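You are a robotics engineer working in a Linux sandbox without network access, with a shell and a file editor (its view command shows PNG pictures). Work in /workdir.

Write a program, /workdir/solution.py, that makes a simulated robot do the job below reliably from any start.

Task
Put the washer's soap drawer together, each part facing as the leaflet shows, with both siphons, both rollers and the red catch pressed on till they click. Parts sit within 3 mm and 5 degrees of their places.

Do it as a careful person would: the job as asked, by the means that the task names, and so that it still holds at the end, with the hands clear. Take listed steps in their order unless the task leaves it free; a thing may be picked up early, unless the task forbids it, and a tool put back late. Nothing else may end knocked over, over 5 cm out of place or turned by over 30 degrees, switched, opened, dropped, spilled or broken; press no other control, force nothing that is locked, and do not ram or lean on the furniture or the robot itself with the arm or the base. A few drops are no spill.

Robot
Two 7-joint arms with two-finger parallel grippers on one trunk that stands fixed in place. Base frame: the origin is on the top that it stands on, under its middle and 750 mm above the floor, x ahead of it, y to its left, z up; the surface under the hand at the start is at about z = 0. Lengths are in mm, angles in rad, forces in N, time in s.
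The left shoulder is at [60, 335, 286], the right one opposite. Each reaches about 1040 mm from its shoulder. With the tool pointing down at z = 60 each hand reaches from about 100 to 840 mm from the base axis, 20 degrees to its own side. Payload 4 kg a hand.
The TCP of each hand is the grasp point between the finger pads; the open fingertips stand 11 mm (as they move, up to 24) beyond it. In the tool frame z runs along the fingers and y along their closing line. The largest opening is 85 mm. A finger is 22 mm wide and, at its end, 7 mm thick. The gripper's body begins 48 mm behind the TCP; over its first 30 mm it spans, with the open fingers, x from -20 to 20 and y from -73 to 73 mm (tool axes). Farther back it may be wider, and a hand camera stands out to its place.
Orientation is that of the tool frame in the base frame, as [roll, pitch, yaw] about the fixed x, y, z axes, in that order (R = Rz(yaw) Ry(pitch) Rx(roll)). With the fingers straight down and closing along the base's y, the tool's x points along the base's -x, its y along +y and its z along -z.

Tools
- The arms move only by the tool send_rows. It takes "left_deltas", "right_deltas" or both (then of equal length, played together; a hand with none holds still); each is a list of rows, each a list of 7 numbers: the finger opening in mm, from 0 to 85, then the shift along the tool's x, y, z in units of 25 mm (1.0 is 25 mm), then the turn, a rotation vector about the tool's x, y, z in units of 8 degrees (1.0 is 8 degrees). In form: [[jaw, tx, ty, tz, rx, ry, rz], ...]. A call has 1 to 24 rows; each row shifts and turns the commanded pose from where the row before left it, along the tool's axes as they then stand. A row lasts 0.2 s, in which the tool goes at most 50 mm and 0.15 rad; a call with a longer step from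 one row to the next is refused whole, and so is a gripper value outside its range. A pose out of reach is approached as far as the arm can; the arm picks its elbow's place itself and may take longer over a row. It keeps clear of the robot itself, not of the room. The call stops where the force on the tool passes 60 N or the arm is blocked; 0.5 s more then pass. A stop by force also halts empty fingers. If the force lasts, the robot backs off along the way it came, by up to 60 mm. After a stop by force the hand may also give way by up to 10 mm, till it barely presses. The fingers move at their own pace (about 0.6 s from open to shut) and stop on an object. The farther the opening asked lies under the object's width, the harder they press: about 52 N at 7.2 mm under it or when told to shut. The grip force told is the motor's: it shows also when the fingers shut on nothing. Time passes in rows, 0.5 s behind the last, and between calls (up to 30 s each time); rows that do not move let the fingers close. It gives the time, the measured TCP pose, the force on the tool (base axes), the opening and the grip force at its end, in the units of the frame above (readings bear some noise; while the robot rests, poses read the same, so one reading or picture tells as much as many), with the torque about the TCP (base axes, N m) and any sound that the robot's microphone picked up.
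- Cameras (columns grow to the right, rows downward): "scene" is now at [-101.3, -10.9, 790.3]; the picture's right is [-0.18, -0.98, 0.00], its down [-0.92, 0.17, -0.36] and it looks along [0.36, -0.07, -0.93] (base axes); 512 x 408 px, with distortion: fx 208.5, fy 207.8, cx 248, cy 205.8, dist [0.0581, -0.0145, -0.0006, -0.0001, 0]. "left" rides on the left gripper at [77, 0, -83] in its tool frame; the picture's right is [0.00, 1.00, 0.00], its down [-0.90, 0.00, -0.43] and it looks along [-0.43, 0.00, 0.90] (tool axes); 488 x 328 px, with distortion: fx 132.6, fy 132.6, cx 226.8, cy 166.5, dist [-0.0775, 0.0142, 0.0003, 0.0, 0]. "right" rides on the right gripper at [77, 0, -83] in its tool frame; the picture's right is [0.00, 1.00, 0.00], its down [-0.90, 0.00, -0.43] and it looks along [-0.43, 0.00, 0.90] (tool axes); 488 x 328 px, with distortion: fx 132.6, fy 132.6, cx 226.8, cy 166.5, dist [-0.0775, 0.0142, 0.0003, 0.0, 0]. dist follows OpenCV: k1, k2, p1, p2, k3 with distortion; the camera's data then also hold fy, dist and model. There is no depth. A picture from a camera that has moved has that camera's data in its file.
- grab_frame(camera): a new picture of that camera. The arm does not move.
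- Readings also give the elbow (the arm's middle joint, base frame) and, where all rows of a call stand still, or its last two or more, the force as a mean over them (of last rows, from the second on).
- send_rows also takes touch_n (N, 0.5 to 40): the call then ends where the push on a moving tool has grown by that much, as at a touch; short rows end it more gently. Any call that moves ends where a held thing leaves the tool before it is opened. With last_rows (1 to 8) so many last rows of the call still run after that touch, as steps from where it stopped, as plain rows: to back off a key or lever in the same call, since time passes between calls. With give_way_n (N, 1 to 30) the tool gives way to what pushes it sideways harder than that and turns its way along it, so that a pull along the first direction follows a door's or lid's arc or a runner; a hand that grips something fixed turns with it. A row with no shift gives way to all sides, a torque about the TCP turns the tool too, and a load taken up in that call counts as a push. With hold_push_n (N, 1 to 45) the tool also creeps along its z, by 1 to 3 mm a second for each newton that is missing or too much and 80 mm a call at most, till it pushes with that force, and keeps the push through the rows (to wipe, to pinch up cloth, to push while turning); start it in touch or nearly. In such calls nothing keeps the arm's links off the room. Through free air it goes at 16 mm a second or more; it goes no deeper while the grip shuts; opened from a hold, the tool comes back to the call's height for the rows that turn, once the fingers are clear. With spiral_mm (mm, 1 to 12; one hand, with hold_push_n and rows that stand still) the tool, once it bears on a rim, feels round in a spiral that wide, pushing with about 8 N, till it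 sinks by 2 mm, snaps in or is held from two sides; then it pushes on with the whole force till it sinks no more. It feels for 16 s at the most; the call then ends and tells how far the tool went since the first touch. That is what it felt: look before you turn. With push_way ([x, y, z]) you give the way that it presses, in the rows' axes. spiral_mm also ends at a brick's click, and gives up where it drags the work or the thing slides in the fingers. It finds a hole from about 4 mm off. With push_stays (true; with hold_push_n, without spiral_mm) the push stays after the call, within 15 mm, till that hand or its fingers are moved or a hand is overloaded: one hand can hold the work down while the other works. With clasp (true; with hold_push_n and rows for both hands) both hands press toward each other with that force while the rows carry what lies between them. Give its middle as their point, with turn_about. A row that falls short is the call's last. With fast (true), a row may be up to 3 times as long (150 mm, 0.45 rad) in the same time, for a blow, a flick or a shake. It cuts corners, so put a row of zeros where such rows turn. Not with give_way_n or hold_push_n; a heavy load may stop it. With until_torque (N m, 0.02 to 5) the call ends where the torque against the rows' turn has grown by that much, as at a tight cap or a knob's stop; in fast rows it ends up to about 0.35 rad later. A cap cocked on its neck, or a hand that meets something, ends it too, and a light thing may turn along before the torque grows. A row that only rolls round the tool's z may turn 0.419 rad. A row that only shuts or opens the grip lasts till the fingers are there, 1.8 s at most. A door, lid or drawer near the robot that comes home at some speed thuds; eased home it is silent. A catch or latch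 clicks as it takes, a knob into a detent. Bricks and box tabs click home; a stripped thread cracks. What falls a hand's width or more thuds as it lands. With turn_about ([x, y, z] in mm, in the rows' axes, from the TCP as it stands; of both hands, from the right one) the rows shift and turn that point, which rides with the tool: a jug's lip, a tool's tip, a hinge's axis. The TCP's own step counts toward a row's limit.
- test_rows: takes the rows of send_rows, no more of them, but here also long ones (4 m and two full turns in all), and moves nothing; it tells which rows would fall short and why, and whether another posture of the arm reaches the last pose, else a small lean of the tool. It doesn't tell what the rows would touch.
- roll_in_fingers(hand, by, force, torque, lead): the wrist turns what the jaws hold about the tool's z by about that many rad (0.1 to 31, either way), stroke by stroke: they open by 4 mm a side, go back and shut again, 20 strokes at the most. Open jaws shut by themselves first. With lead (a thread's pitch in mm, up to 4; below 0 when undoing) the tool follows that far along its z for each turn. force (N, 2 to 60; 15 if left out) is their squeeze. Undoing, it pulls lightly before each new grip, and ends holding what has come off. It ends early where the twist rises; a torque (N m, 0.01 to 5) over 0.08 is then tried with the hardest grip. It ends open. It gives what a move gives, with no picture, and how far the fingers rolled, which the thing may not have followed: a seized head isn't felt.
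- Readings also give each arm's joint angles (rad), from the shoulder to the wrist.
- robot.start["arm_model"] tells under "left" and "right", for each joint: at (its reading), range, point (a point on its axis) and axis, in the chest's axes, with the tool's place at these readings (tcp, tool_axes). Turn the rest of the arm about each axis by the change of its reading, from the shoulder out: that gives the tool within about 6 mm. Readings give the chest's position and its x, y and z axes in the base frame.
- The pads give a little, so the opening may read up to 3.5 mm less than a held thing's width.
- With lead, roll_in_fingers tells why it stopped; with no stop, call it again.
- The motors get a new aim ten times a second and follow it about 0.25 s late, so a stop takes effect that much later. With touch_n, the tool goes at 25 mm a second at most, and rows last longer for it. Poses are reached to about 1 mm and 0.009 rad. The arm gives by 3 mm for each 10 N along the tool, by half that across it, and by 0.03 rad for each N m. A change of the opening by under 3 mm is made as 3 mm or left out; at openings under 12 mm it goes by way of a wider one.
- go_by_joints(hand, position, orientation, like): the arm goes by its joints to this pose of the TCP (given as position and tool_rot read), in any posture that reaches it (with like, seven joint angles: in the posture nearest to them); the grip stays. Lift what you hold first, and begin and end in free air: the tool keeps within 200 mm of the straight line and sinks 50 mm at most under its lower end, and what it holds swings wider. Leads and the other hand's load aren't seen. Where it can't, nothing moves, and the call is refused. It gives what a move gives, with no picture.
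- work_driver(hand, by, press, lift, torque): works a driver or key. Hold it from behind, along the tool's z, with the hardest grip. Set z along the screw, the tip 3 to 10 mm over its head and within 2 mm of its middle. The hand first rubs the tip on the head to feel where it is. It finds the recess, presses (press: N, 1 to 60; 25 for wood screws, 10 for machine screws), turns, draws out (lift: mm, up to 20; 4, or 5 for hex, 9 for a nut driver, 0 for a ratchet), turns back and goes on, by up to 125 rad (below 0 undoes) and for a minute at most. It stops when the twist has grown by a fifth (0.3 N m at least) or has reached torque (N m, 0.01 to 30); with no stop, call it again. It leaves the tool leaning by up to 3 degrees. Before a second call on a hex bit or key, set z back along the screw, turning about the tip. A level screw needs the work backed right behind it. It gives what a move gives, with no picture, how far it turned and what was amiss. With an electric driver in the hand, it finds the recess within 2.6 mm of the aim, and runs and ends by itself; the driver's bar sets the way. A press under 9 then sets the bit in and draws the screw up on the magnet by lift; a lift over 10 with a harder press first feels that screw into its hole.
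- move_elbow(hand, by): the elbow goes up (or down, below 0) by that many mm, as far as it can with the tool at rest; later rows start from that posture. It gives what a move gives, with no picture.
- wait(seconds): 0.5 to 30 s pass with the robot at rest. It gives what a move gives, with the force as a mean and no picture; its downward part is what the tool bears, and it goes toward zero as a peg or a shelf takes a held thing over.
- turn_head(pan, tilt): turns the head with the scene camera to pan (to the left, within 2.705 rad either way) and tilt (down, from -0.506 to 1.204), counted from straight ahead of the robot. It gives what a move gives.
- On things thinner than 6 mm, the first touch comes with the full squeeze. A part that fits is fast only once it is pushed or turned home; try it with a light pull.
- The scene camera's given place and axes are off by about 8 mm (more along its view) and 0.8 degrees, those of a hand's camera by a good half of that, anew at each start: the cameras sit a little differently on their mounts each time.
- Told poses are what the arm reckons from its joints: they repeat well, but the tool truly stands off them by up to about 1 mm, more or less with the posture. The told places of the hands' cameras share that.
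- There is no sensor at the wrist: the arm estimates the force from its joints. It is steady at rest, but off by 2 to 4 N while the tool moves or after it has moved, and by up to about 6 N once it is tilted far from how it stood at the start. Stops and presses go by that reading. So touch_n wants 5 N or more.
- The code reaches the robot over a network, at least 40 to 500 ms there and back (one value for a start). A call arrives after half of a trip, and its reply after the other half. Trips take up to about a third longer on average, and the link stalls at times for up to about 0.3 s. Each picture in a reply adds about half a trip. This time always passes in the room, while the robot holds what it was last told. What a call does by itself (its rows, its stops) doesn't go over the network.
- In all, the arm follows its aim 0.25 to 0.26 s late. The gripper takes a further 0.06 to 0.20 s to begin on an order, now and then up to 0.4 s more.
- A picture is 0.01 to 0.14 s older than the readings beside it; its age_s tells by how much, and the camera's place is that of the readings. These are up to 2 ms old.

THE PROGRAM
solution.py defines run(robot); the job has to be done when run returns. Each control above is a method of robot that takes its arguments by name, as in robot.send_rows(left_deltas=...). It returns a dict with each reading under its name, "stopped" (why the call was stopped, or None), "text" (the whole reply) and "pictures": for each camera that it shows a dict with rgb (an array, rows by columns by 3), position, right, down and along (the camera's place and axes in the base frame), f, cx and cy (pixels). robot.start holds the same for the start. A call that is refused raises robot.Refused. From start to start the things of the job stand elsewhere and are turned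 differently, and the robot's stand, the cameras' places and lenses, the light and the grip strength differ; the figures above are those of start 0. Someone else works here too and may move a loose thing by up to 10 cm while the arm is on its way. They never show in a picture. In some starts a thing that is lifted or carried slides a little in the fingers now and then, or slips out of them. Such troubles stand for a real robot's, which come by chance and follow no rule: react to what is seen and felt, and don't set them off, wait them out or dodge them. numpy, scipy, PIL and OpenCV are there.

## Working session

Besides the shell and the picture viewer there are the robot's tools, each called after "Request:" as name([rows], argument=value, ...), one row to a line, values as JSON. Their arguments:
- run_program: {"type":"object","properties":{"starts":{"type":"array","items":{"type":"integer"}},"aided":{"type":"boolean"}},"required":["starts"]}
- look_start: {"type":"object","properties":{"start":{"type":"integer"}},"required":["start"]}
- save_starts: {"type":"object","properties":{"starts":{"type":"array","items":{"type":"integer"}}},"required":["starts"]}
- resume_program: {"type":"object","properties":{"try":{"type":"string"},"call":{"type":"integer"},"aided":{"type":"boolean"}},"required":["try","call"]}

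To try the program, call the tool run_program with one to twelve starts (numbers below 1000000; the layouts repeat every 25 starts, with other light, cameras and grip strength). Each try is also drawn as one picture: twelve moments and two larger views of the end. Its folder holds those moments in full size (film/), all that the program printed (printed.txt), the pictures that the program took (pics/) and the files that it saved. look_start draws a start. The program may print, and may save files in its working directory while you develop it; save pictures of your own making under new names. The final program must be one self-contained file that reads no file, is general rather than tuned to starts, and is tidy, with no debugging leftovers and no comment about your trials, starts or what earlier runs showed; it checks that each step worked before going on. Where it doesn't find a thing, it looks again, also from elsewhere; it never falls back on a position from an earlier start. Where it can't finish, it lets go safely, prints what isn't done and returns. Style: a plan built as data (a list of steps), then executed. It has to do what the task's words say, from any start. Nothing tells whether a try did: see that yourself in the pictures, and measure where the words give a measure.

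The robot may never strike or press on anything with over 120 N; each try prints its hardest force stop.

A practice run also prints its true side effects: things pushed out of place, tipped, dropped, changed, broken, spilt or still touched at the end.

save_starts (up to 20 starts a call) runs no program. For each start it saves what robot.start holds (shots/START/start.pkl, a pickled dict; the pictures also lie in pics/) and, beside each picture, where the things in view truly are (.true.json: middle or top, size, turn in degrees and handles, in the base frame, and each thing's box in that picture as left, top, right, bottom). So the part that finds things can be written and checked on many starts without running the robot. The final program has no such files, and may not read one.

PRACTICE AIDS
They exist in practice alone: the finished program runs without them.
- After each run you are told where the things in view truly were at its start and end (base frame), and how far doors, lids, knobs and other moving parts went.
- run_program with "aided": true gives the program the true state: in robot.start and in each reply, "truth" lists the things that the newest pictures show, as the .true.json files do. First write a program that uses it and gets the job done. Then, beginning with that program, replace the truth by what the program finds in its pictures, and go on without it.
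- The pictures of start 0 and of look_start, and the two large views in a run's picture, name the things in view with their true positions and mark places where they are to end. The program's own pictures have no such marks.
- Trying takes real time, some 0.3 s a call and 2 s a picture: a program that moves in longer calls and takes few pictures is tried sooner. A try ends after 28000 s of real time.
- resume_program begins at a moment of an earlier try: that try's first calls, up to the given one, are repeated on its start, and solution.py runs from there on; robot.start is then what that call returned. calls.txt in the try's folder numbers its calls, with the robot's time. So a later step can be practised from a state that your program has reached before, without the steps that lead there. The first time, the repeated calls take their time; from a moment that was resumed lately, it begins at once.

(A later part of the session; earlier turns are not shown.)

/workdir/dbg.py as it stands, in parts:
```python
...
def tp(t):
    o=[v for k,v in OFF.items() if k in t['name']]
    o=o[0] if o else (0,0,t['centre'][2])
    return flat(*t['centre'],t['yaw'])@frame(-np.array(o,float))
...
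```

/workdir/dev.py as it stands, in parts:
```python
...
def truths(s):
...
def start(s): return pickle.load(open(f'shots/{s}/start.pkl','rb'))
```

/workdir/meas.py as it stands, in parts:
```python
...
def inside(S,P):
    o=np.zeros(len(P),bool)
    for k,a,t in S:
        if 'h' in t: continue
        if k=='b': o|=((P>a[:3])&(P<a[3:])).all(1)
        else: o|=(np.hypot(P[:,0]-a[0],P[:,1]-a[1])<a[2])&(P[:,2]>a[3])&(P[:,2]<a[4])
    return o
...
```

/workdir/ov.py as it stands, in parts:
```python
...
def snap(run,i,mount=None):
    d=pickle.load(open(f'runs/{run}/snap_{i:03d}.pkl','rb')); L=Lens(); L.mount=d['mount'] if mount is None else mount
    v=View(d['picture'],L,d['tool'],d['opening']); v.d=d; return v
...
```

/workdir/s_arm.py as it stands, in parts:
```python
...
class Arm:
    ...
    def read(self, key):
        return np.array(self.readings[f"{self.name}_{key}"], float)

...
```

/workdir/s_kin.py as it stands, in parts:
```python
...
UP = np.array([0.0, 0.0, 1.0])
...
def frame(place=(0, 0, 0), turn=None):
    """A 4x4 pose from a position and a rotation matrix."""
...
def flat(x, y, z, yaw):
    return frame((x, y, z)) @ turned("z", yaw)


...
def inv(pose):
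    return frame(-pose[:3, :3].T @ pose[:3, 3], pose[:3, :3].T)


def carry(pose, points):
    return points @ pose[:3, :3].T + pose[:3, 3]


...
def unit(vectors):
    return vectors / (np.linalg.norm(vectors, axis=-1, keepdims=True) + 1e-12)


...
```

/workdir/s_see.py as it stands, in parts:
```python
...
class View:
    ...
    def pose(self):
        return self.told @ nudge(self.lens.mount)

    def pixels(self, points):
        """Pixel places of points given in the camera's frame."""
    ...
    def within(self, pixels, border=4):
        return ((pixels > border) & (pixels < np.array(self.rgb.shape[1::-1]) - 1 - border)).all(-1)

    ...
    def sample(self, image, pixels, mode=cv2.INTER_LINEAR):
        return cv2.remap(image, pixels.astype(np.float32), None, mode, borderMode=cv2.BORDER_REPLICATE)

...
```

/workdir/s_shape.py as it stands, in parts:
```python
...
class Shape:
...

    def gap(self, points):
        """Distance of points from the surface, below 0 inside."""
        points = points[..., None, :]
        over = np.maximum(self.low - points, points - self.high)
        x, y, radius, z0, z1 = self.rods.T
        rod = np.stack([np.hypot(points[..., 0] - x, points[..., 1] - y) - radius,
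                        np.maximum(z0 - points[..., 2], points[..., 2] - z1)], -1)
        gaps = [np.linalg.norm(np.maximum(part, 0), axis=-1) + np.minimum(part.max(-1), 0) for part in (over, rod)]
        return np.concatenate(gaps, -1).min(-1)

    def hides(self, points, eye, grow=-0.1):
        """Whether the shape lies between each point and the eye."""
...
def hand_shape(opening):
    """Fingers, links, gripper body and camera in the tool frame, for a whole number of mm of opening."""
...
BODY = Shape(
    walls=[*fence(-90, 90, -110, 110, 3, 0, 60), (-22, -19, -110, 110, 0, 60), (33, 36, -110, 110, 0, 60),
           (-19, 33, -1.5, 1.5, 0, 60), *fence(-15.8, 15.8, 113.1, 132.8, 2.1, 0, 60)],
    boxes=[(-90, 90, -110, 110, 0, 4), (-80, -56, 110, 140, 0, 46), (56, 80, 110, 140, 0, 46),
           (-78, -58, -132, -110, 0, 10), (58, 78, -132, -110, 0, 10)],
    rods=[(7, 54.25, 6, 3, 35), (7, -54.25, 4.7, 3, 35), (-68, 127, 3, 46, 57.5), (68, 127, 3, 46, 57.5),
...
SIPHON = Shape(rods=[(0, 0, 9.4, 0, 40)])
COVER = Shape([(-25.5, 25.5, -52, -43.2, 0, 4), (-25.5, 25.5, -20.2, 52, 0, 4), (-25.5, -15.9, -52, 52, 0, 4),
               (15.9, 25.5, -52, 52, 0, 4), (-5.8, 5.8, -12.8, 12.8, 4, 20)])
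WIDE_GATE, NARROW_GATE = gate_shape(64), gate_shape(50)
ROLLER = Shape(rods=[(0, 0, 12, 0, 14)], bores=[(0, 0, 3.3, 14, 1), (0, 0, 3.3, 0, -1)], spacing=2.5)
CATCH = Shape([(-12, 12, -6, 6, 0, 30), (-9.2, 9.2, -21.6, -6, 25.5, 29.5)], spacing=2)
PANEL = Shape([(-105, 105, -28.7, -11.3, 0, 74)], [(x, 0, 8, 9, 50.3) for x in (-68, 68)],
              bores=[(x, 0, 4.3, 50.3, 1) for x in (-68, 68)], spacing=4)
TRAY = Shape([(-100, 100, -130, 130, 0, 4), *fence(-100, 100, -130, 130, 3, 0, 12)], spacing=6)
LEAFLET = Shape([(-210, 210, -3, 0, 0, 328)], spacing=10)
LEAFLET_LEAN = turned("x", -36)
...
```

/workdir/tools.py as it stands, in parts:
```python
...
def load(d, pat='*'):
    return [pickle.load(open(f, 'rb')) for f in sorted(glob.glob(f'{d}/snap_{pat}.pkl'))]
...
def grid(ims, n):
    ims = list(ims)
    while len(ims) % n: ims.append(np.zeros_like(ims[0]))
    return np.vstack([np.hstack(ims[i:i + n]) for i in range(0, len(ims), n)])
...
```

```bash
cd /workdir && cat s_bench.py s_job.py dbg.py ov.py dev.py mk.sh
```

```text
# ---------------------------------------------------------------- the bench: what stands where, and ways between

CARRY_HEIGHT = 185
TILTS = (0, 10, -10, 20, -20, 30, -30)
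DETOUR, HOPELESS = 9, 99


class Bench:
    """The arms and the things on the table, with the means to move among them."""

    def __init__(self, robot):
        readings = dict(robot.start)
        self.arms = [Arm(robot, name, readings) for name in HANDS]
        self.body = Thing("drawer body", BODY)
        self.leaflet = Thing("leaflet", LEAFLET)
        self.trays = []
        self.parts = {step: Thing(step.name, step.shape) for step in PLAN}
        self.seated = []

    def other(self, arm):
        return self.arms[arm is self.arms[0]]

    def seat(self, step):
        return self.body.pose @ frame(step.seat)

    def set_body(self, pose):
        self.body.pose = pose
        for step in self.seated:
            self.parts[step].pose = self.seat(step)

    def standing(self, *left_out):
        """Shapes and poses of the known things that no hand holds."""
        left_out = [*left_out, *(arm.load for arm in self.arms)]
        things = [self.body, self.leaflet, *self.trays, *self.parts.values()]
        return [(thing.shape, thing.pose) for thing in things if thing.pose is not None and thing not in left_out]

    def room(self, arm, joints, rival=None, things=True, opening=None):
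        """For each posture, how far the arm keeps from the room, the things and the rival arm's balls."""
        centres, radii = arm.balls(joints, opening)
        gaps = [centres[..., 2], TRUNK.gap(centres), np.where(np.arange(len(radii)) < len(radii) - 8, ARM_BASES.gap(centres), 999)]
        if self.leaflet.pose is not None:
            foot = self.leaflet.pose @ inv(LEAFLET_LEAN)
            gaps += [WALL_BEHIND_LEAFLET - carry(inv(foot), centres)[..., 1],
                     LEAFLET.gap(carry(inv(self.leaflet.pose), centres))]
        if things:
            gaps += [shape.gap(carry(inv(pose), centres)) for shape, pose in self.standing(self.leaflet)]
        else:
            gaps = gaps[1:]
        if rival is not None:
            gaps.append((np.linalg.norm(centres[..., None, :] - rival[0], axis=-1) - rival[1]).min(-1) - 15)
        return np.nan_to_num((np.min(gaps, 0) - radii).min(1), nan=-999)

    def strain(self, arm, tools, opening=None):
        """Postures for tool poses, and how awkward each is for the arm."""
        joints = arm.chain.inverse(tools)
        slack = np.min([arm.chain.slack(joints), np.abs(joints[:, 5]) - 0.15, joints[:, 3] - 0.35], 0)
        room = self.room(arm, joints, things=False, opening=opening)
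        cost = (np.maximum(0, 0.3 - slack) / 0.15) ** 2 + (np.maximum(0, 50 - room) / 18) ** 2
        return joints, np.where((slack > 0.04) & (room > 3), cost, HOPELESS)

    def shaft_strain(self, arm, tools, opening):
        """How awkward it is to go straight down from the carrying height to each tool pose."""
        low, cost = self.strain(arm, tools, opening)
        high, high_cost = self.strain(arm, np.array([overhead(tool) for tool in tools]), opening)
        return np.where(np.abs(high - low).max(1) < 1.0, np.maximum(cost, high_cost), HOPELESS)

    def route(self, arm, goal, rival):
        """Postures that lead clear of everything to the goal posture, or None."""
        start = arm.joints
        margin = min(15, self.room(arm, [start, goal], rival).min() - 3)

        def clear(*postures):
            legs = [np.linspace(a, b, 3 + int(np.abs(b - a).max() * 12)) for a, b in zip(postures, postures[1:])]
            return self.room(arm, np.concatenate(legs), rival).min() >= margin

        if clear(start, goal):
            return [goal]
        for reach, height in ((300, 260), (220, 340), (170, 420)):
            tucked = [tucked_posture(arm, joints[0], reach, height, joints[6]) for joints in (start, goal)]
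            for way in ([(tucked[0] + tucked[1]) / 2], tucked[:1], tucked[1:], tucked):
                if clear(start, *way, goal):
                    return [*way, goal]
        return None

    def make_way(self, arm, postures):
        """Parks the other arm, if it is in the way of this arm's postures."""
        idle = self.other(arm)
        centres, radii = arm.balls(postures)
        swept = centres.reshape(-1, 3), np.tile(radii, len(centres))
        if rival_gap(idle, idle.joints, swept)[0] > 45:
            return
        outward = -np.sign(idle.shoulder[1])
        berths = np.array([tucked_posture(idle, outward * np.radians(angle), 200, 340, roll)
                           for angle in range(-15, 136, 15) for roll in (idle.joints[6], 0)])
        merit = np.minimum(self.room(idle, berths, swept), 70) - 2 * np.abs(berths - idle.joints).max(1)
        for berth in berths[np.argsort(-merit)[:6]]:
            way = self.route(idle, berth, balls_now(arm))
            if way:
                for joints in way:
                    idle.swing(joints)
                return
        raise Trouble(f"the {idle.name} arm can't make way")

    def travel(self, arm, tool, then=()):
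        """Brings the tool to a pose in free air; `then` are poses that it will go on to."""
        postures = arm.chain.inverse([tool, *then])
        if np.isnan(postures[0]).any():
            raise Trouble(f"out of the {arm.name} arm's reach")
        way = self.route(arm, postures[0], None)
        if way:
            corners = [arm.joints, *way]
            swept = [np.linspace(a, b, 6) for a, b in zip(corners, corners[1:])]
            self.make_way(arm, np.concatenate([*swept, postures[~np.isnan(postures).any(1)]]))
            way = self.route(arm, postures[0], balls_now(self.other(arm)))
        if not way:
            raise Trouble(f"no clear way for the {arm.name} arm")
        for joints in way:
            arm.swing(joints)

    def best_stance(self, arm, kind, pose, grasp, width, others):
        """The cheapest tool pose that holds a part at `pose` with this grasp: (cost, tool pose)."""
        tools = np.array([pose @ turned("z", turn) @ grasp for turn in kind.alike])
        costs = self.shaft_strain(arm, tools, width + 8)
        best = HOPELESS, None
        for k in np.argsort(costs):
            if costs[k] >= best[0]:
                break
            gap = hand_clearance(tools[k], width + 8, others)
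            cost = costs[k] + max(0, 6 - gap) ** 2 / 12 + HOPELESS * (gap < 0.7)
            if cost < best[0]:
                best = cost, tools[k]
        return best

    def stances(self, part, kind, pose):
        """For each arm and grasp that suits the part at this pose: (cost, tool pose)."""
        others, found = self.standing(part), {}
        for arm, hold, tilt in itertools.product(self.arms, kind.holds, TILTS):
            cost, tool = self.best_stance(arm, kind, pose, hold.grasp(tilt), hold.width, others)
            if cost < HOPELESS:
                found[arm, hold, tilt] = cost + hold.cost / 2 + (tilt / 14) ** 2, tool
        return found

    def free_spots(self, part):
        """Upright poses on the bare table, between the robot and the things, where the part has room."""
        corners = [carry(pose, shape.points) for shape, pose in self.standing(part)]
        corners = np.concatenate([*corners, ARM_BASES.points])
        hull = cv2.convexHull(corners[corners[:, 2] < 10, :2].astype(np.float32))
        outline = part.shape.points[::max(1, len(part.shape.points) // 40)]
        spots = np.array([flat(x, y, 0, yaw) for x in range(100, 600, 35) for y in range(-600, 600, 35)
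                          for yaw in range(0, 360, 30) if cv2.pointPolygonTest(hull, (x, y), True) > 40])
        for shape, pose in [*self.standing(part), (TRUNK, frame()), (ARM_BASES, frame())]:
            local = inv(pose) @ spots
            points = outline @ local[:, :3, :3].transpose(0, 2, 1) + local[:, None, :3, 3]
            beyond = np.maximum(shape.points.min(0) - points, points - shape.points.max(0))
            spots = spots[(shape.gap(points) if shape is ARM_BASES else beyond[..., :2].max(-1)).min(1) > 22]
        return spots

    def best_carry(self, step):
        """How to take a part: the arm, its tool's pose, and where to set it down first (None: go straight on)."""
        part, kind = self.parts[step], step.kind
        taking, putting = self.stances(part, kind, part.pose), self.stances(part, kind, self.seat(step))
        ways = [(taking[key][0] + putting[key][0], key, None) for key in taking if key in putting]
        if min((way[0] for way in ways), default=HOPELESS) > DETOUR and taking and putting:
            ways += self.detours(part, kind, taking, putting)
        if not ways:
            raise Trouble(f"no hand can bring the {part.name} to its seat")
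        _, key, spot = min(ways, key=lambda way: way[0])
        return key[0], key[1], taking[key][1], spot

    def detours(self, part, kind, taking, putting):
        """Ways that change the grasp on a free spot of the table: (cost, first grasp, spot)."""
        spots, others = self.free_spots(part), self.standing(part)
        legs = []
        for stances in (taking, putting):
            keys = sorted(stances, key=lambda key: stances[key][0])[:4]
            costs = np.array([stances[arm, hold, tilt][0] + self.shaft_strain(arm, spots @ hold.grasp(tilt), hold.width + 8)
                              for arm, hold, tilt in keys])
            legs.append((costs.min(0), [keys[k] for k in costs.argmin(0)]))
        totals = legs[0][0] + legs[1][0]
        for k in np.argsort(totals)[:60]:
            if totals[k] < HOPELESS and all(hand_clearance(spots[k] @ hold.grasp(tilt), hold.width + 14, others) > 1.5
                                            for _, hold, tilt in (keys[k] for _, keys in legs)):
                return [(DETOUR + totals[k], legs[0][1][k], spots[k])]
        return []


def overhead(tool):
    return raised(tool, max(0, CARRY_HEIGHT - tool[2, 3]))


def balls_now(arm):
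    centres, radii = arm.balls(arm.joints)
    return centres[0], radii


def rival_gap(arm, joints, rival):
    centres, radii = arm.balls(joints)
    return (np.linalg.norm(centres[:, :, None] - rival[0], axis=-1) - rival[1] - radii[:, None]).min((1, 2))


def tucked_posture(arm, swing, reach, height, roll):
    """The posture with the tool pointing down near its own shoulder, for given first and last joints."""
    joints = arm.chain.inverse(flat(arm.shoulder[0] + reach, arm.shoulder[1], height, 180) @ POINTING_DOWN)[0]
    joints[[0, 6]] = swing, roll
    return joints


def aim_camera(arm, target, yaw, height, aside=0.0, ahead=0.0):
    """A tool pose, pointing down, that has the target in the middle of its picture."""
    drop = height + 83 - target[2]
    return flat(*target[:2], height, yaw) @ POINTING_DOWN @ frame((0.25 * drop - 77 - ahead, -aside, 0))


def calibrate(b, arm):
    target = b.body.pose[:3, 3] + (0, 0, 40)
    radial = np.degrees(np.arctan2(*(target - arm.shoulder)[1::-1])) + 180
    views = []
    for turn, height, aside in ((-120, 200, 0), (-40, 150, 50), (40, 220, -70), (120, 150, 0)):
        tool = aim_camera(arm, target, radial + turn, height, aside)
        if b.strain(arm, tool)[1][0] >= HOPELESS:
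            print('skip view', turn); continue
        b.travel(arm, tool)
        views.append(arm.look())
    pose, support = fit(BODY, b.body.pose, views, STANDING, (8, 8, 6, 6, 5, 4, 3, 2, 1.5, 1.5), calibrate=True)
    b.set_body(pose)
    print('calib', arm.name, arm.lens.mount, P(pose), support)


def retruth(b, arm, thing):
    tr = [t for t in arm.truth if t['name'] == NM.get(thing.name, thing.name.replace('drawer body', 'soap drawer body')) and 'yaw' in t]
    tr.sort(key=lambda t: np.linalg.norm(np.array(t['centre']) - thing.pose[:3, 3]) + 500 * ('roller' in t['name'] and t['centre'][2] > 45))
    if not tr: raise Trouble('not in view')
    if tr[0]['tilt'] > 30: raise Trouble('fallen')
    p = tp(tr[0])
    return p, np.linalg.norm(p[:3, 3] - thing.pose[:3, 3])


def pick(b, step):
    part, kind = b.parts[step], step.kind
    for _ in range(3):
        arm, hold, tool, spot = b.best_carry(step)
        grasp = inv(part.pose) @ tool
        print(step.name, arm.name, round(180 - lean_of(tool)), hold, spot is not None)
        b.travel(arm, overhead(tool), [tool])
        arm.jaw = min(85, hold.width + 14)
        arm.glide(raised(tool, max(40, 112 - tool[2, 3])))
        views = [arm.look()]
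        p, d = retruth(b, arm, part)
        if d < 8: break
        print(' RETRUTH', d); part.pose = p
        arm.glide(overhead(arm.tool))
    spread = STANDING.copy() * (1, 1, 1, 1, 1, kind.alike is not ROUND) + 1e-3
    if kind is COVERS: spread = np.array([10, 10, 5, 10, 10, 10.])
    part.pose, support = fit(part.shape, part.pose, views, spread, WIDE + WIDE[2:], b.standing(part))
    print(' seen', P(part.pose), support)
    arm.glide(raised(part.pose @ grasp, hold.depth + 6))
    views.append(arm.look())
    part.pose, support = fit(part.shape, part.pose, views, spread, NARROW, b.standing(part))
    print(' seen', P(part.pose), support)
    tool = part.pose @ grasp
    arm.jaw = hold.width + 9
    arm.glide(tool, 10, touch_n=8)
    arm.settle(tool, 0.7)
    arm.grip(0)
    grasp = inv(part.pose) @ arm.tool
    arm.load, arm.grasp = part, grasp @ frame((0, carry(inv(grasp), np.array(hold.pinch))[1], 0))
    _inhand.clear()
    arm.glide(raised(arm.tool, 25), 8)
    arm.glide(overhead(arm.tool))
    if abs(arm.opening - hold.width) > 2.5: raise Trouble('lost')
    return arm, hold, spot


def set_down(b, step, arm, hold, spot):
    tool = spot @ arm.grasp
    b.travel(arm, overhead(tool), [tool])
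    arm.glide(raised(tool, 15))
    arm.glide(raised(tool, -3), 5, touch_n=6)
    arm.grip(hold.width + 12)
    b.parts[step].pose, arm.load = spot, None
    arm.glide(overhead(arm.tool))


def place(b, step, arm, hold):
    part, kind = b.parts[step], step.kind
    for _ in range(3):
        cost, tool = b.best_stance(arm, kind, b.seat(step), arm.grasp, hold.width, b.standing())
        relative = inv(b.body.pose) @ tool
        b.travel(arm, overhead(tool), [tool])
        arm.glide(raised(tool, kind.entry + 8))
        view = arm.look()
        if abs(arm.opening - hold.width) > 2.5: raise Trouble('lost')
        p, d = retruth(b, arm, b.body)
        if d < 6: break
        print(' RETRUTH body', d); b.set_body(p)
        arm.glide(overhead(arm.tool))
    held = arm.tool @ inv(arm.grasp)
    pose, support = fit(BODY, b.body.pose, [view], STANDING, WIDE[2:], [*b.standing(b.body), (part.shape, held)])
    print(' body', P(pose), support, apart(b.body.pose, pose))
    b.set_body(pose)
    pose, support = fit(part.shape, held, [view], np.array([2, 2, .01, .01, .01, .01]), NARROW, b.standing(), pivot=arm.tool)
    print(' held', support, apart(arm.tool, pose @ arm.grasp))
    tool = b.body.pose @ relative
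    arm.settle(raised(tool, kind.entry + 3))
    print(' miss', apart(raised(tool, kind.entry + 3), arm.tool))
    arm.sounds.clear()
    arm.glide(raised(tool, -3), 5, touch_n=7)
    print(' height', arm.tool[2, 3] - tool[2, 3])
    if arm.tool[2, 3] - tool[2, 3] > 2.8:
        arm.bear_down(10, spiral_mm=2.5)
        print(' height after spiral', arm.tool[2, 3] - tool[2, 3])
    if kind.clicks:
        arm.bear_down(min(40, 0.8 * arm.read('grip_force')))
        print(' height after press', arm.tool[2, 3] - tool[2, 3])
    arm.grip(hold.width + 8)
    arm.load = None
    part.pose = b.seat(step)
    b.seated.append(step)
    arm.glide(raised(arm.tool, 30), 10)
    if kind.clicks and not arm.sounds:
        top = part.pose @ frame((0, 0, part.shape.points[:, 2].max()))
        edge = np.array([11 * np.clip(-arm.tool[2, 0] / 0.08, -1, 1), 0, tip_reach(0)])
        tool = frame(top[:3, 3] - arm.tool[:3, :3] @ edge, arm.tool[:3, :3])
        arm.grip(0)
        arm.glide(raised(tool, 6))
        arm.glide(raised(tool, -3), 5, touch_n=7)
        print(' tips height', arm.tool[2, 3] - tool[2, 3])
        arm.bear_down(45)
        print(' tips height', arm.tool[2, 3] - tool[2, 3], arm.sounds)
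        arm.glide(raised(arm.tool, 30), 10)
    tr = [t for t in arm.truth or [] if t['name'] == NM.get(step.name, step.name) and 'yaw' in t]
    print(' RESULT', step.name, arm.sounds, [(apart(b.seat(step), tp(t)), t['foot_top_z']) for t in tr])
    arm.glide(overhead(arm.tool))


def run(robot):
    b = Bench(robot)
    seed(b, robot.start['truth'])
    for arm in b.arms:
        calibrate(b, arm)
    for step in PLAN:
        try:
            for _ in range(3):
                arm, hold, spot = pick(b, step)
                if spot is None:
                    place(b, step, arm, hold)
                    break
                set_down(b, step, arm, hold, spot)
        except (Trouble, TypeError, AttributeError) as e:
            print('TROUBLE', step.name, repr(e))
            for arm in b.arms:
                if arm.load:
                    arm.look(); arm.grip(40); arm.load = None
                arm.glide(overhead(arm.tool))


import pickle, time
np.set_printoptions(suppress=True, precision=2, linewidth=170)
OFF={'soap drawer body':(0,4,30),'release catch':(0,-8,15),'drawer front panel':(0,-10.5,37),'glide roller':(0,0,7),'siphon':(0,0,20),'cover':(0,0,10),'gate':(0,0,37.5)}
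NM={'left roller':'glide roller','right roller':'glide roller','front panel':'drawer front panel'}
def tp(t):
    o=[v for k,v in OFF.items() if k in t['name']]
    o=o[0] if o else (0,0,t['centre'][2])
    return flat(*t['centre'],t['yaw'])@frame(-np.array(o,float))
def seed(b,T):
    T=[t for t in T if 'yaw' in t]
    T=list({(t['name'],tuple(t['centre'])):t for t in T}.values())
    b.body.pose=tp([t for t in T if t['name']=='soap drawer body'][0])
    lf=[t for t in T if 'leaflet' in t['name']][0]; b.leaflet.pose=flat(*lf['centre'][:2],0,lf['yaw'])@frame((0,-96.5,0))@LEAFLET_LEAN
    b.trays=[Thing('tray',TRAY,tp(t)) for t in T if 'tray' in t['name']]
    for st in PLAN:
        c=[t for t in T if t['name']==NM.get(st.name,st.name)]
        if c: b.parts[st].pose=tp(c[-1 if st.name=='right roller' else 0])
def P(p): return np.r_[p[:3,3],yaw_of(p),lean_of(p)]
_look=Arm.look; _n=[0]
def look(self):
    r=self.robot.grab_frame(camera=self.name); picture=r["pictures"][self.name]
    watch(self,r)
    pickle.dump(dict(picture=picture,hand=self.name,tool=self.tool,opening=self.opening,mount=self.lens.mount.copy(),truth=r.get('truth'),t=self.readings['time_s'],load=self.load and self.load.name,grasp=self.grasp),open(f'snap_{_n[0]:03d}.pkl','wb')); _n[0]+=1
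    return View(picture,self.lens,self.tool,self.opening)
Arm.look=look
_call=Arm.call; _last={}; _inhand={}
def watch(self,r):
    if 'truth' not in r: return
    self.truth=r['truth']
    for t in r['truth']:
        if 'centre' not in t or 'tilt' not in t: continue
        c=np.array(t['centre']); n=t['name']
        if n=='glide roller':
            ks=[k for k in _last if k.startswith(n)]
            k=min(ks,key=lambda k:np.linalg.norm(_last[k][0]-c)) if ks else None
            if self.load and 'roller' in self.load.name and np.linalg.norm(c-self.tool[:3,3])<35: n='held roller'
            else: n=k if k and (len(ks)>1 or np.linalg.norm(_last[k][0]-c)<20) else n+str(len(ks))
        if self.load and (n==NM.get(self.load.name,self.load.name) or n=='held roller'):
            rel=carry(inv(self.tool),c); old=_inhand.get(self.load.name)
            if old is None or np.abs(rel-old[0]).max()>1.9 or abs(t['tilt']-old[1])>2:
                print(f"   ~~[{r.get('time_s')}] in hand {n} {rel} tilt {t['tilt']} at {c}"); _inhand[self.load.name]=(rel,t['tilt'])
        elif n in _last and (np.abs(_last[n][0]-c).max()>3.5 or abs(t['tilt']-_last[n][1]['tilt'])>3):
            print(f"   ~~[{r.get('time_s')}] MOVED {n} {_last[n][0]} {_last[n][1]['yaw']} -> {c} {t['yaw']} tilt {t['tilt']}; tool {self.tool[:3,3]}")
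        if n!='held roller': _last[n]=(c,t)
def call(self,control,**a):
    r=_call(self,control,**a)
    ex=[l[:110] for l in r['text'].split('\n') if l and not l.startswith(('left_','right_','chest','head p','time','right joints','left joints','stops so'))]
    ex=[l.replace('the force on the tool changed by as much as was asked','TOUCH').split(';')[0] for l in ex]
    opt={k:v for k,v in a.items() if 'deltas' not in k and k not in('hand','position','orientation','like','push_way')}
    if LOUD or ex: print(f"   [{r['time_s']:.0f}] {self.name[0]} {'J' if 'like' in a else ''} {opt or ''} at {self.read('position')} F {self.read('contact_force')} w {self.opening} g {self.read('grip_force')} {ex or ''}")
    watch(self,r)
    return r
Arm.call=call
LOUD=True
exec(''.join(open(f).read() for f in ('s_kin.py','s_shape.py','s_see.py','s_parts.py','s_arm.py','s_bench.py','dbg.py')))
import tools,glob
def snap(run,i,mount=None):
    d=pickle.load(open(f'runs/{run}/snap_{i:03d}.pkl','rb')); L=Lens(); L.mount=d['mount'] if mount is None else mount
    v=View(d['picture'],L,d['tool'],d['opening']); v.d=d; return v
def draw(v,items=(),s=2,crop=None,txt='',gain=1,raw=()):
    im=cv2.resize(np.clip(v.rgb[:,:,::-1]*gain,0,255).astype(np.uint8),None,fx=s,fy=s,interpolation=cv2.INTER_CUBIC)
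    pts=[v.trace(sh,p)[1] for sh,p in items]
    for sh,p in raw:
        c=carry(inv(v.pose)@p,sh.points); pts.append(v.pixels(c[c[:,2]>15]))
    for q in pts:
        for x,y in (q+.5)*s-.5: cv2.circle(im,(int(round(x)),int(round(y))),0 if s<3 else 1,(0,255,0),-1)
    if crop: im=im[crop[1]*s:crop[3]*s,crop[0]*s:crop[2]*s].copy()
    cv2.putText(im,txt,(5,20),0,.6,(0,255,255),2); return im
import json,pickle,numpy as np
def truths(s):
    T=[];seen=set()
    for c in ('scene','left','right'):
        try: d=json.load(open(f'shots/{s}/pics/000_{c}.true.json'))
        except FileNotFoundError: continue
        for t in d['things']:
            k=(t['name'],tuple(t.get('centre',[])))
            if k in seen or 'yaw' not in t: continue
            seen.add(k); T.append(t)
    return T
def start(s): return pickle.load(open(f'shots/{s}/start.pkl','rb'))
cat s_kin.py s_shape.py s_see.py s_parts.py s_arm.py s_bench.py s_job.py dbg.py > solution.py
```

View /workdir/start0/pics/000_scene.png

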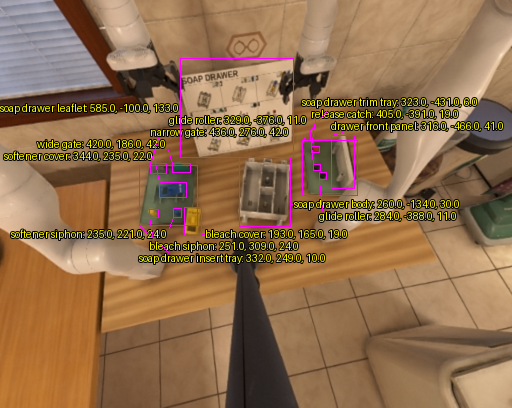

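```bash
cd /workdir && cat tools.py && ls runs runs/013_start8 | head -120 && python -c "
from dev import *
for t in truths(0): print(t)
"
```

```text
import numpy as np, cv2, pickle, glob
def load(d, pat='*'):
    return [pickle.load(open(f, 'rb')) for f in sorted(glob.glob(f'{d}/snap_{pat}.pkl'))]
def proj(c, P):
    P = np.asarray(P, float) - c['position']
    x, y, z = P @ c['right'], P @ c['down'], P @ c['along']
    x = x / z; y = y / z; k1, k2, p1, p2, k3 = c['dist']; r2 = x * x + y * y
    g = 1 + k1 * r2 + k2 * r2 * r2
    xd = x * g + 2 * p1 * x * y + p2 * (r2 + 2 * x * x); yd = y * g + p1 * (r2 + 2 * y * y) + 2 * p2 * x * y
    return np.stack([c['f'] * xd + c['cx'], c['fy'] * yd + c['cy']], -1)
def rect(c, o, u, v, w, h, s):
    a, b = np.meshgrid((np.arange(int(w * s)) + .5) / s - w / 2, (np.arange(int(h * s)) + .5) / s - h / 2)
    P = np.asarray(o) + a[..., None] * np.asarray(u) + b[..., None] * np.asarray(v)
    q = proj(c, P).astype(np.float32)
    return cv2.remap(c['rgb'][:, :, ::-1], q[..., 0], q[..., 1], cv2.INTER_CUBIC)
def grid(ims, n):
    ims = list(ims)
    while len(ims) % n: ims.append(np.zeros_like(ims[0]))
    return np.vstack([np.hstack(ims[i:i + n]) for i in range(0, len(ims), n)])
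def Rz(a):
    a = np.radians(a); return np.array([[np.cos(a), -np.sin(a), 0], [np.sin(a), np.cos(a), 0], [0, 0, 1]])
def ruled(im, w, h, s, step=10, o=(0, 0)):
    im = im.copy()
    for x in range(int(np.ceil((o[0] - w / 2) / step)) * step, int(o[0] + w / 2) + 1, step):
        u = int((x - o[0] + w / 2) * s); cv2.line(im, (u, 0), (u, 8), (0, 255, 0))
        if x % (2 * step) == 0: cv2.putText(im, str(x), (u - 10, 20), 0, .35, (0, 255, 0))
        for y in range(int(np.ceil((o[1] - h / 2) / step)) * step, int(o[1] + h / 2) + 1, step):
            v = int((o[1] + h / 2 - y) * s)
            if 0 <= v < im.shape[0] and 0 <= u < im.shape[1]: im[v:v + 2, u:u + 2] = (0, 255, 0)
    for y in range(int(np.ceil((o[1] - h / 2) / step)) * step, int(o[1] + h / 2) + 1, step):
        v = int((o[1] + h / 2 - y) * s); cv2.line(im, (0, v), (8, v), (0, 255, 0))
        if y % (2 * step) == 0: cv2.putText(im, str(y), (10, v + 4), 0, .35, (0, 255, 0))
    return im
runs:
002_start1
004_start0
005_start20
006_start0
007_start1
008_start1
008_start24
009_start1
010_start16
011_start16
012_start16
013_start0
013_start1
013_start18
013_start3
013_start4
013_start5
013_start6
013_start8

runs/013_start8:
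calls.txt
film
film.png
pics
printed.txt
snap_000.pkl
snap_001.pkl
snap_002.pkl
snap_003.pkl
snap_004.pkl
snap_005.pkl
snap_006.pkl
snap_007.pkl
snap_008.pkl
snap_009.pkl
snap_010.pkl
snap_011.pkl
snap_012.pkl
snap_013.pkl
snap_014.pkl
snap_015.pkl
snap_016.pkl
snap_017.pkl
snap_018.pkl
snap_019.pkl
snap_020.pkl
snap_021.pkl
snap_022.pkl
snap_023.pkl
snap_024.pkl
snap_025.pkl
snap_026.pkl
snap_027.pkl
snap_028.pkl
snap_029.pkl
snap_030.pkl
snap_031.pkl
snap_032.pkl
snap_033.pkl
snap_034.pkl
snap_035.pkl
snap_036.pkl
snap_037.pkl
solution.py
{'name': 'soap drawer body', 'centre': [260.0, -134.0, 30.0], 'size': [180.0, 272.0, 60.0], 'yaw': -107.0, 'tilt': 0, 'foot_top_z': [0.0, 60.0], 'box': [239, 157, 290, 226]}
{'name': 'softener cover', 'centre': [344.0, 235.0, 22.0], 'size': [51.0, 104.0, 20.0], 'yaw': 180.0, 'tilt': 0, 'foot_top_z': [12.0, 32.0], 'box': [159, 182, 186, 197]}
{'name': 'bleach cover', 'centre': [193.0, 165.0, 19.0], 'size': [51.0, 104.0, 20.0], 'yaw': -103.0, 'tilt': 20, 'foot_top_z': [0.0, 38.0], 'box': [184, 207, 201, 235]}
{'name': 'wide gate', 'centre': [420.0, 186.0, 42.0], 'size': [64.0, 4.0, 75.0], 'yaw': -100.0, 'tilt': 0, 'foot_top_z': [4.0, 79.0], 'box': [172, 163, 190, 172]}
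{'name': 'narrow gate', 'centre': [436.0, 276.0, 42.0], 'size': [50.0, 4.0, 75.0], 'yaw': -100.0, 'tilt': 0, 'foot_top_z': [4.0, 79.0], 'box': [150, 163, 166, 173]}
{'name': 'drawer front panel', 'centre': [316.0, -466.0, 41.0], 'size': [210.0, 37.0, 74.0], 'yaw': -11.0, 'tilt': 0, 'foot_top_z': [4.0, 78.0], 'box': [331, 135, 354, 188]}
{'name': 'softener siphon', 'centre': [235.0, 221.0, 24.0], 'size': [19.0, 19.0, 40.0], 'yaw': -100.0, 'tilt': 0, 'foot_top_z': [4.0, 44.0], 'box': [173, 208, 181, 217]}
{'name': 'bleach siphon', 'centre': [251.0, 309.0, 24.0], 'size': [19.0, 19.0, 40.0], 'yaw': -100.0, 'tilt': 0, 'foot_top_z': [4.0, 44.0], 'box': [149, 209, 158, 217]}
{'name': 'glide roller', 'centre': [284.0, -388.0, 11.0], 'size': [24.0, 24.0, 14.0], 'yaw': -5.0, 'tilt': 0, 'foot_top_z': [4.0, 18.0], 'box': [319, 172, 326, 179]}
{'name': 'glide roller', 'centre': [329.0, -376.0, 11.0], 'size': [24.0, 24.0, 14.0], 'yaw': -101.0, 'tilt': 0, 'foot_top_z': [4.0, 18.0], 'box': [313, 164, 320, 170]}
{'name': 'release catch', 'centre': [405.0, -391.0, 19.0], 'size': [24.0, 28.0, 30.0], 'yaw': -101.0, 'tilt': 0, 'foot_top_z': [4.0, 34.0], 'box': [311, 146, 319, 152]}
{'name': 'soap drawer leaflet', 'centre': [585.0, -100.0, 133.0], 'size': [420.0, 193.0, 265.0], 'yaw': -90.0, 'tilt': 0, 'foot_top_z': [0.0, 265.0], 'box': [180, 58, 293, 157]}
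{'name': 'soap drawer trim tray', 'centre': [323.0, -431.0, 6.0], 'size': [200.0, 260.0, 12.0], 'yaw': -101.0, 'tilt': 0, 'foot_top_z': [0.0, 12.0], 'box': [302, 140, 357, 195]}
{'name': 'soap drawer insert tray', 'centre': [332.0, 249.0, 10.0], 'size': [200.0, 260.0, 20.0], 'yaw': -100.0, 'tilt': 0, 'foot_top_z': [0.0, 20.0], 'box': [139, 165, 197, 225]}
```

```bash
cd /workdir && cat > t2.py <<'E'
from ov import *
ims=[]
for s in (0,2,4,13):
    d=pickle.load(open(f'shots/{s}/start.pkl','rb'))
    for c in ('left','right'):
        ims.append(np.ascontiguousarray(d['pictures'][c]['rgb'][:,:,::-1]))
cv2.imwrite('v/a.png',tools.grid([cv2.resize(i,None,fx=1.4,fy=1.4,interpolation=cv2.INTER_CUBIC) for i in ims],2))
E
python t2.py
```

```text
(no output)
```

View /workdir/v/a.png

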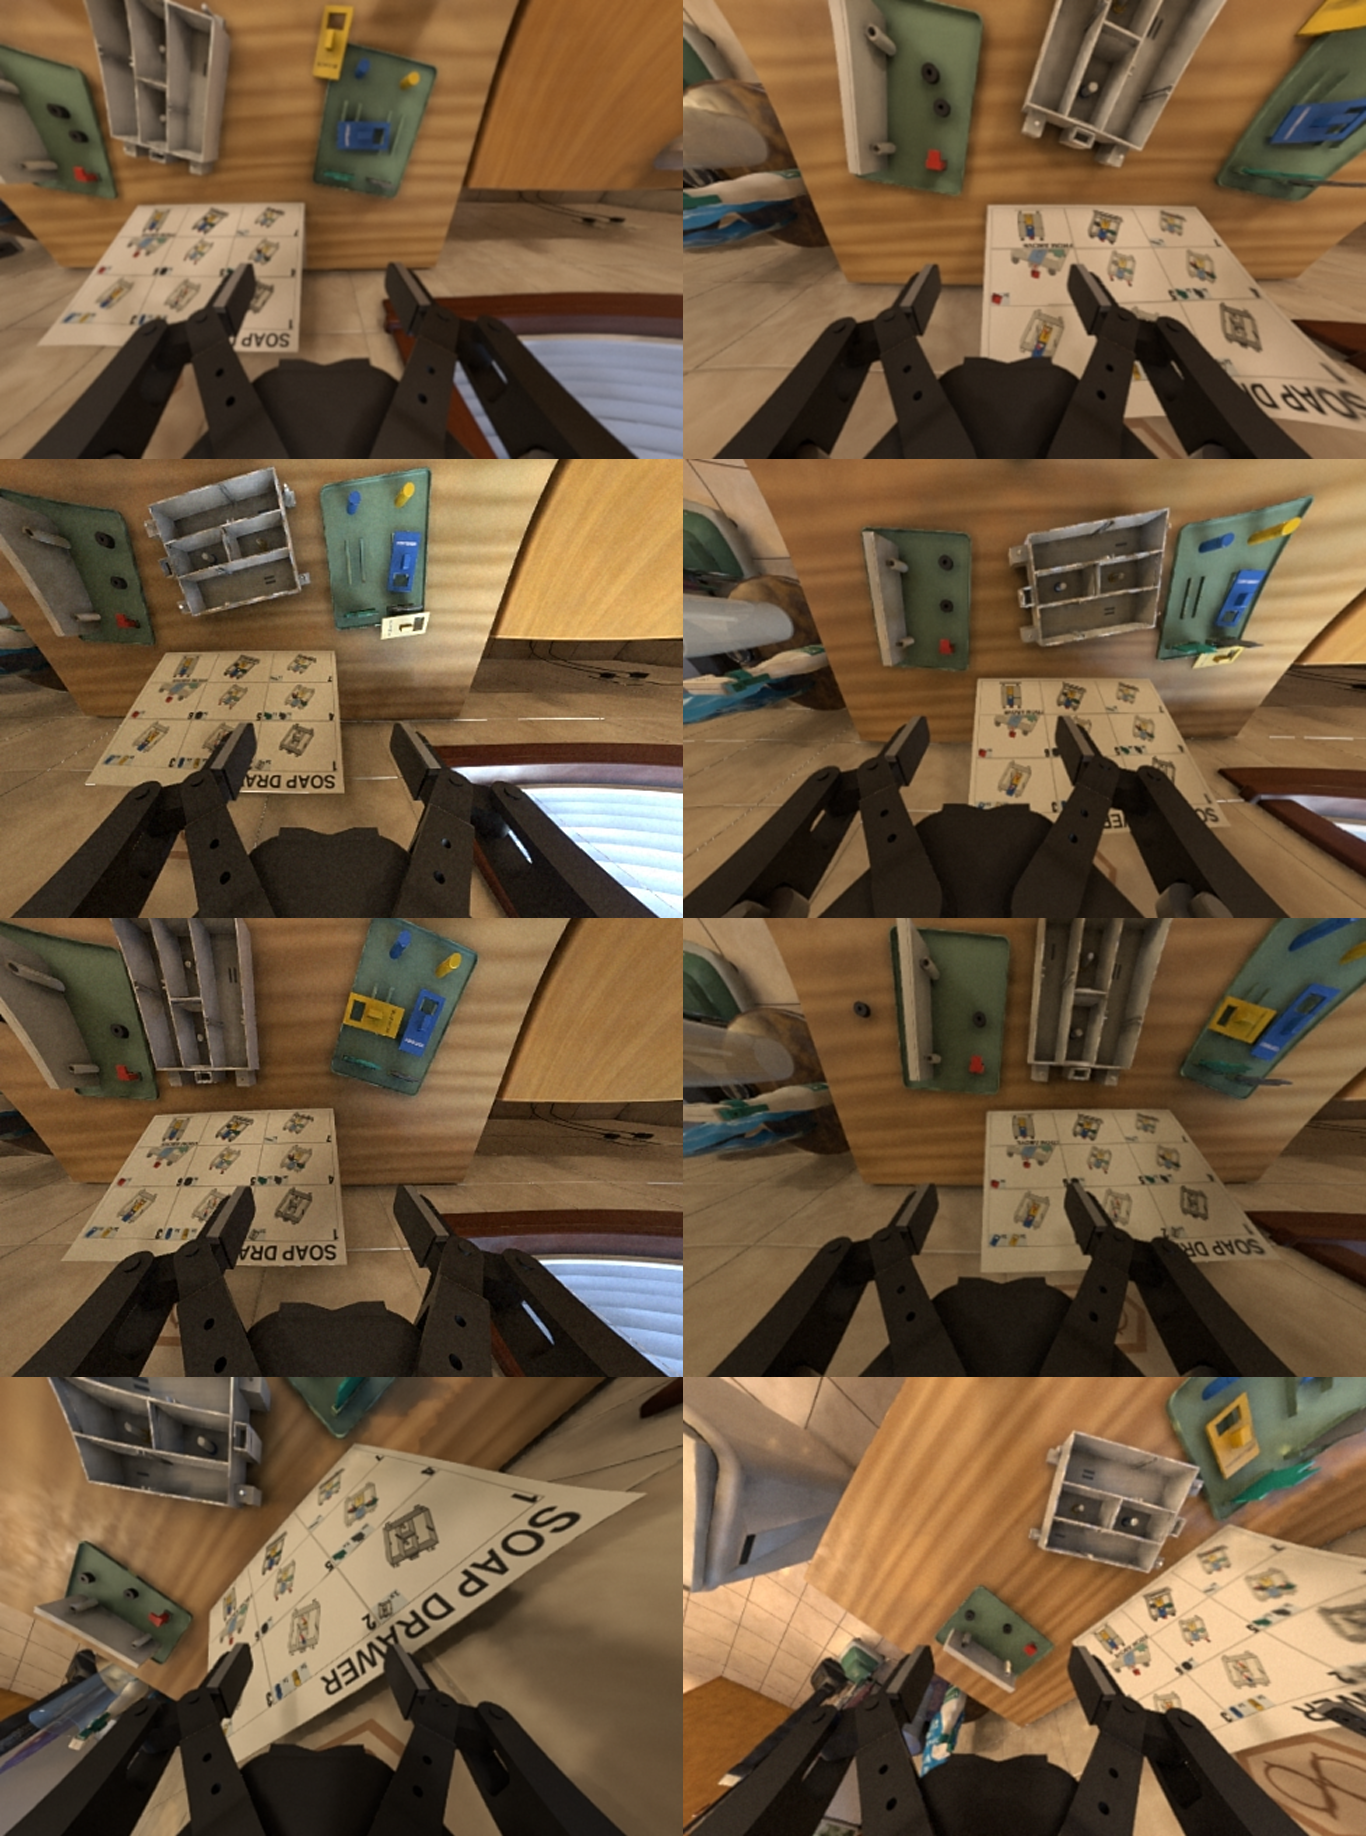

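```bash
cd /workdir && python - <<'E'
import re
s=open('s_shape.py').read()
s=s.replace('''    def gap(self, points):
        """Distance of points from the surface, below 0 inside."""''','''    @functools.cached_property
    def skin(self):
        """Points spread over the surface, and their outward normals, each as long as its share of the area."""
        pitch, rows, axes = 1 + self.radius / 9, [], np.eye(3)
        for low, size in zip(self.low, self.high - self.low):
            for w, u, v in ((0, 1, 2), (1, 0, 2), (2, 0, 1)):
                m, n = np.ceil(size[[u, v]] / pitch).astype(int)
                rows += [np.r_[low + size * (far * axes[w] + (i + 0.5) / m * axes[u] + (j + 0.5) / n * axes[v]),
                               (2 * far - 1) * axes[w] * size[u] * size[v] / (m * n)]
                         for far, i, j in np.ndindex(2, m, n)]
        for x, y, radius, z0, z1 in self.rods:
            m, n = np.ceil(np.array([2 * np.pi * radius, z1 - z0]) / pitch).astype(int)
            for angle in np.arange(m) * 2 * np.pi / m:
                out = radius * np.array([np.cos(angle), np.sin(angle), 0])
                rows += [np.r_[out + (x, y, z0 + (j + 0.5) / n * (z1 - z0)), out * 2 * np.pi * (z1 - z0) / (m * n)]
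                         for j in range(n)]
                rows += [np.r_[share * out + (x, y, z), facing * UP * share / 1.2 * np.pi * radius ** 2 / m]
                         for share in (0.4, 0.8) for z, facing in ((z0, -1), (z1, 1))]
        rows = np.array(rows)
        rows = rows[self.gap(rows[:, :3] + 0.2 * unit(rows[:, 3:])) > 0]
        return rows[:, :3], rows[:, 3:]

    def gap(self, points):
        """Distance of points from the surface, below 0 inside."""''')
open('s_shape.py','w').write(s)
s=open('s_bench.py').read()
s=s.replace("outward = -np.sign(idle.shoulder[1])","outward = np.sign(idle.shoulder[1] * idle.chain.axes[0, 2])")
open('s_bench.py','w').write(s)
E
cat > c1.py <<'E'
from ov import *
import json
SH={'soap drawer body':(BODY,'grey'),'softener cover':(COVER,'blue'),'bleach cover':(COVER,'yellow'),'softener siphon':(SIPHON,'blue'),'bleach siphon':(SIPHON,'yellow'),'wide gate':(WIDE_GATE,'green'),'narrow gate':(NARROW_GATE,'dark'),'glide roller':(ROLLER,'black'),'release catch':(CATCH,'red'),'drawer front panel':(PANEL,'white'),'soap drawer trim tray':(TRAY,'tray'),'soap drawer insert tray':(TRAY,'tray'),'soap drawer leaflet':(LEAFLET,'paper')}
def tpose(t):
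    if 'leaflet' in t['name']: return flat(*t['centre'][:2],0,t['yaw'])@frame((0,-96.5,0))@LEAFLET_LEAN
    return tp(t)
def world(T): return [(t,SH[t['name']][0],tpose(t)) for t in T if t['name'] in SH and 'yaw' in t]
def silhouette(v,sh,p,mask,val):
    c=carry(inv(v.pose)@p,np.r_[sh.points,sh.skin[0]]); 
    return v.pixels(c[c[:,2]>15])
if __name__=='__main__':
    for sh in (BODY,COVER,SIPHON,WIDE_GATE,ROLLER,CATCH,PANEL,TRAY,LEAFLET): print(len(sh.skin[0]),end=' ')
    out=[]
    for run in ['010_start16']+[f'013_start{s}' for s in (0,1,3,4,5,6,8,18)]:
        fs=sorted(glob.glob(f'runs/{run}/snap_*.pkl')); mounts={}
        for f in fs:
            d=pickle.load(open(f,'rb')); 
            if np.any(d['mount']): mounts[d['hand']]=d['mount']
        for i in range(len(fs)):
            if i>8 and i%2: continue
            d=pickle.load(open(fs[i],'rb'))
            if d['hand'] not in mounts: continue
            v=snap(run,i,mounts[d['hand']]); W=world(d['truth']); eye=v.pose[:3,3]
            def col(P,me=None):
                c=carry(inv(v.pose),P); px=v.pixels(c); k=v.within(px)&(c[:,2]>20)
                for sh,p in [(hand_shape(round(v.opening)),v.tool)]+[(sh,p) for t,sh,p in W if t is not me]:
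                    k[k]=~sh.hides(carry(inv(p),P[k]),carry(inv(p),eye),3)
                return v.sample(v.rgb,px[k][None])[0] if k.sum() else np.zeros((0,3))
            g=np.array([(x,y,0.) for x in range(100,560,15) for y in range(-500,420,15)])
            rec={'run':run,'hand':d['hand'],'wood':col(g),'grip':v.rgb[285:322,200:255].reshape(-1,3)}
            for t,sh,p in W:
                if t['tilt']>2: continue
                P,N=sh.skin; k=((carry(inv(p),eye)-P)*N).sum(1)>0
                k[k]=~sh.hides(P[k],carry(inv(p),eye))
                c=col(carry(p,P[k]),t)
                rec[SH[t['name']][1]]=np.r_[rec.get(SH[t['name']][1],np.zeros((0,3))),c]
            out.append(rec)
    pickle.dump(out,open('v/col.pkl','wb')); print(len(out))
E
python c1.py && cat > c2.py <<'E'
import pickle,numpy as np
np.set_printoptions(suppress=True,precision=2,linewidth=170)
R=pickle.load(open('v/col.pkl','rb'))
def ch(c): 
    l=np.log(c+6); return np.c_[l[:,0]-l[:,1],l[:,2]-l[:,1],l.mean(1)]
import itertools
for k,g in itertools.groupby(sorted(R,key=lambda r:(r['run'],r['hand'])),key=lambda r:(r['run'],r['hand'])):
    g=list(g); print(k[0][4:],k[1][0],*[f"{n}{np.median(ch(np.concatenate([r[n] for r in g if n in r])),0)}" for n in('grip','grey','paper','wood','tray')])
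E
python c2.py
```

```text
1274 410 288 267 300 341 344 566 358 146
start16 l grip[ 0.15 -0.24  3.09] grey[ 0.1  -0.19  4.39] paper[ 0.16 -0.34  4.76] wood[ 0.31 -0.51  4.37] tray[-0.09 -0.26  4.25]
start16 r grip[ 0.12 -0.24  3.18] grey[ 0.08 -0.16  4.53] paper[ 0.13 -0.31  4.82] wood[ 0.29 -0.5   4.42] tray[-0.12 -0.24  4.3 ]
start1 l grip[ 0.21 -0.27  3.3 ] grey[ 0.16 -0.25  4.47] paper[ 0.18 -0.3   4.95] wood[ 0.35 -0.5   4.48] tray[-0.02 -0.31  4.3 ]
start1 r grip[ 0.16 -0.18  3.18] grey[ 0.14 -0.22  4.43] paper[ 0.15 -0.27  4.9 ] wood[ 0.34 -0.5   4.41] tray[-0.05 -0.32  4.2 ]
start18 l grip[ 0.11 -0.22  3.22] grey[ 0.08 -0.2   4.47] paper[ 0.14 -0.33  4.84] wood[ 0.23 -0.4   4.44] tray[-0.1  -0.28  4.28]
start18 r grip[ 0.14 -0.29  3.32] grey[ 0.09 -0.19  4.43] paper[ 0.15 -0.35  4.8 ] wood[ 0.26 -0.45  4.39] tray[-0.07 -0.31  4.24]
start4 l grip[ 0.17 -0.21  3.38] grey[ 0.15 -0.24  4.47] paper[ 0.16 -0.29  4.94] wood[ 0.32 -0.45  4.48] tray[-0.04 -0.31  4.38]
start4 r grip[ 0.19 -0.27  2.94] grey[ 0.15 -0.27  4.27] paper[ 0.16 -0.31  4.8 ] wood[ 0.34 -0.5   4.32] tray[-0.03 -0.36  4.14]
start6 l grip[ 0.19 -0.22  3.23] grey[ 0.14 -0.18  4.44] paper[ 0.19 -0.3   4.84] wood[ 0.28 -0.39  4.56] tray[-0.07 -0.21  4.37]
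start6 r grip[ 0.22 -0.29  3.25] grey[ 0.15 -0.2   4.46] paper[ 0.2  -0.31  4.86] wood[ 0.31 -0.43  4.54] tray[-0.02 -0.29  4.34]
start8 l grip[ 0.48 -0.41  3.26] grey[ 0.4  -0.35  4.51] paper[ 0.41 -0.43  4.9 ] wood[ 0.6  -0.64  4.43] tray[ 0.23 -0.46  4.28]
start8 r grip[ 0.19 -0.26  3.02] grey[ 0.15 -0.23  4.4 ] paper[ 0.17 -0.32  4.8 ] wood[ 0.35 -0.53  4.35] tray[-0.02 -0.34  4.15]
```

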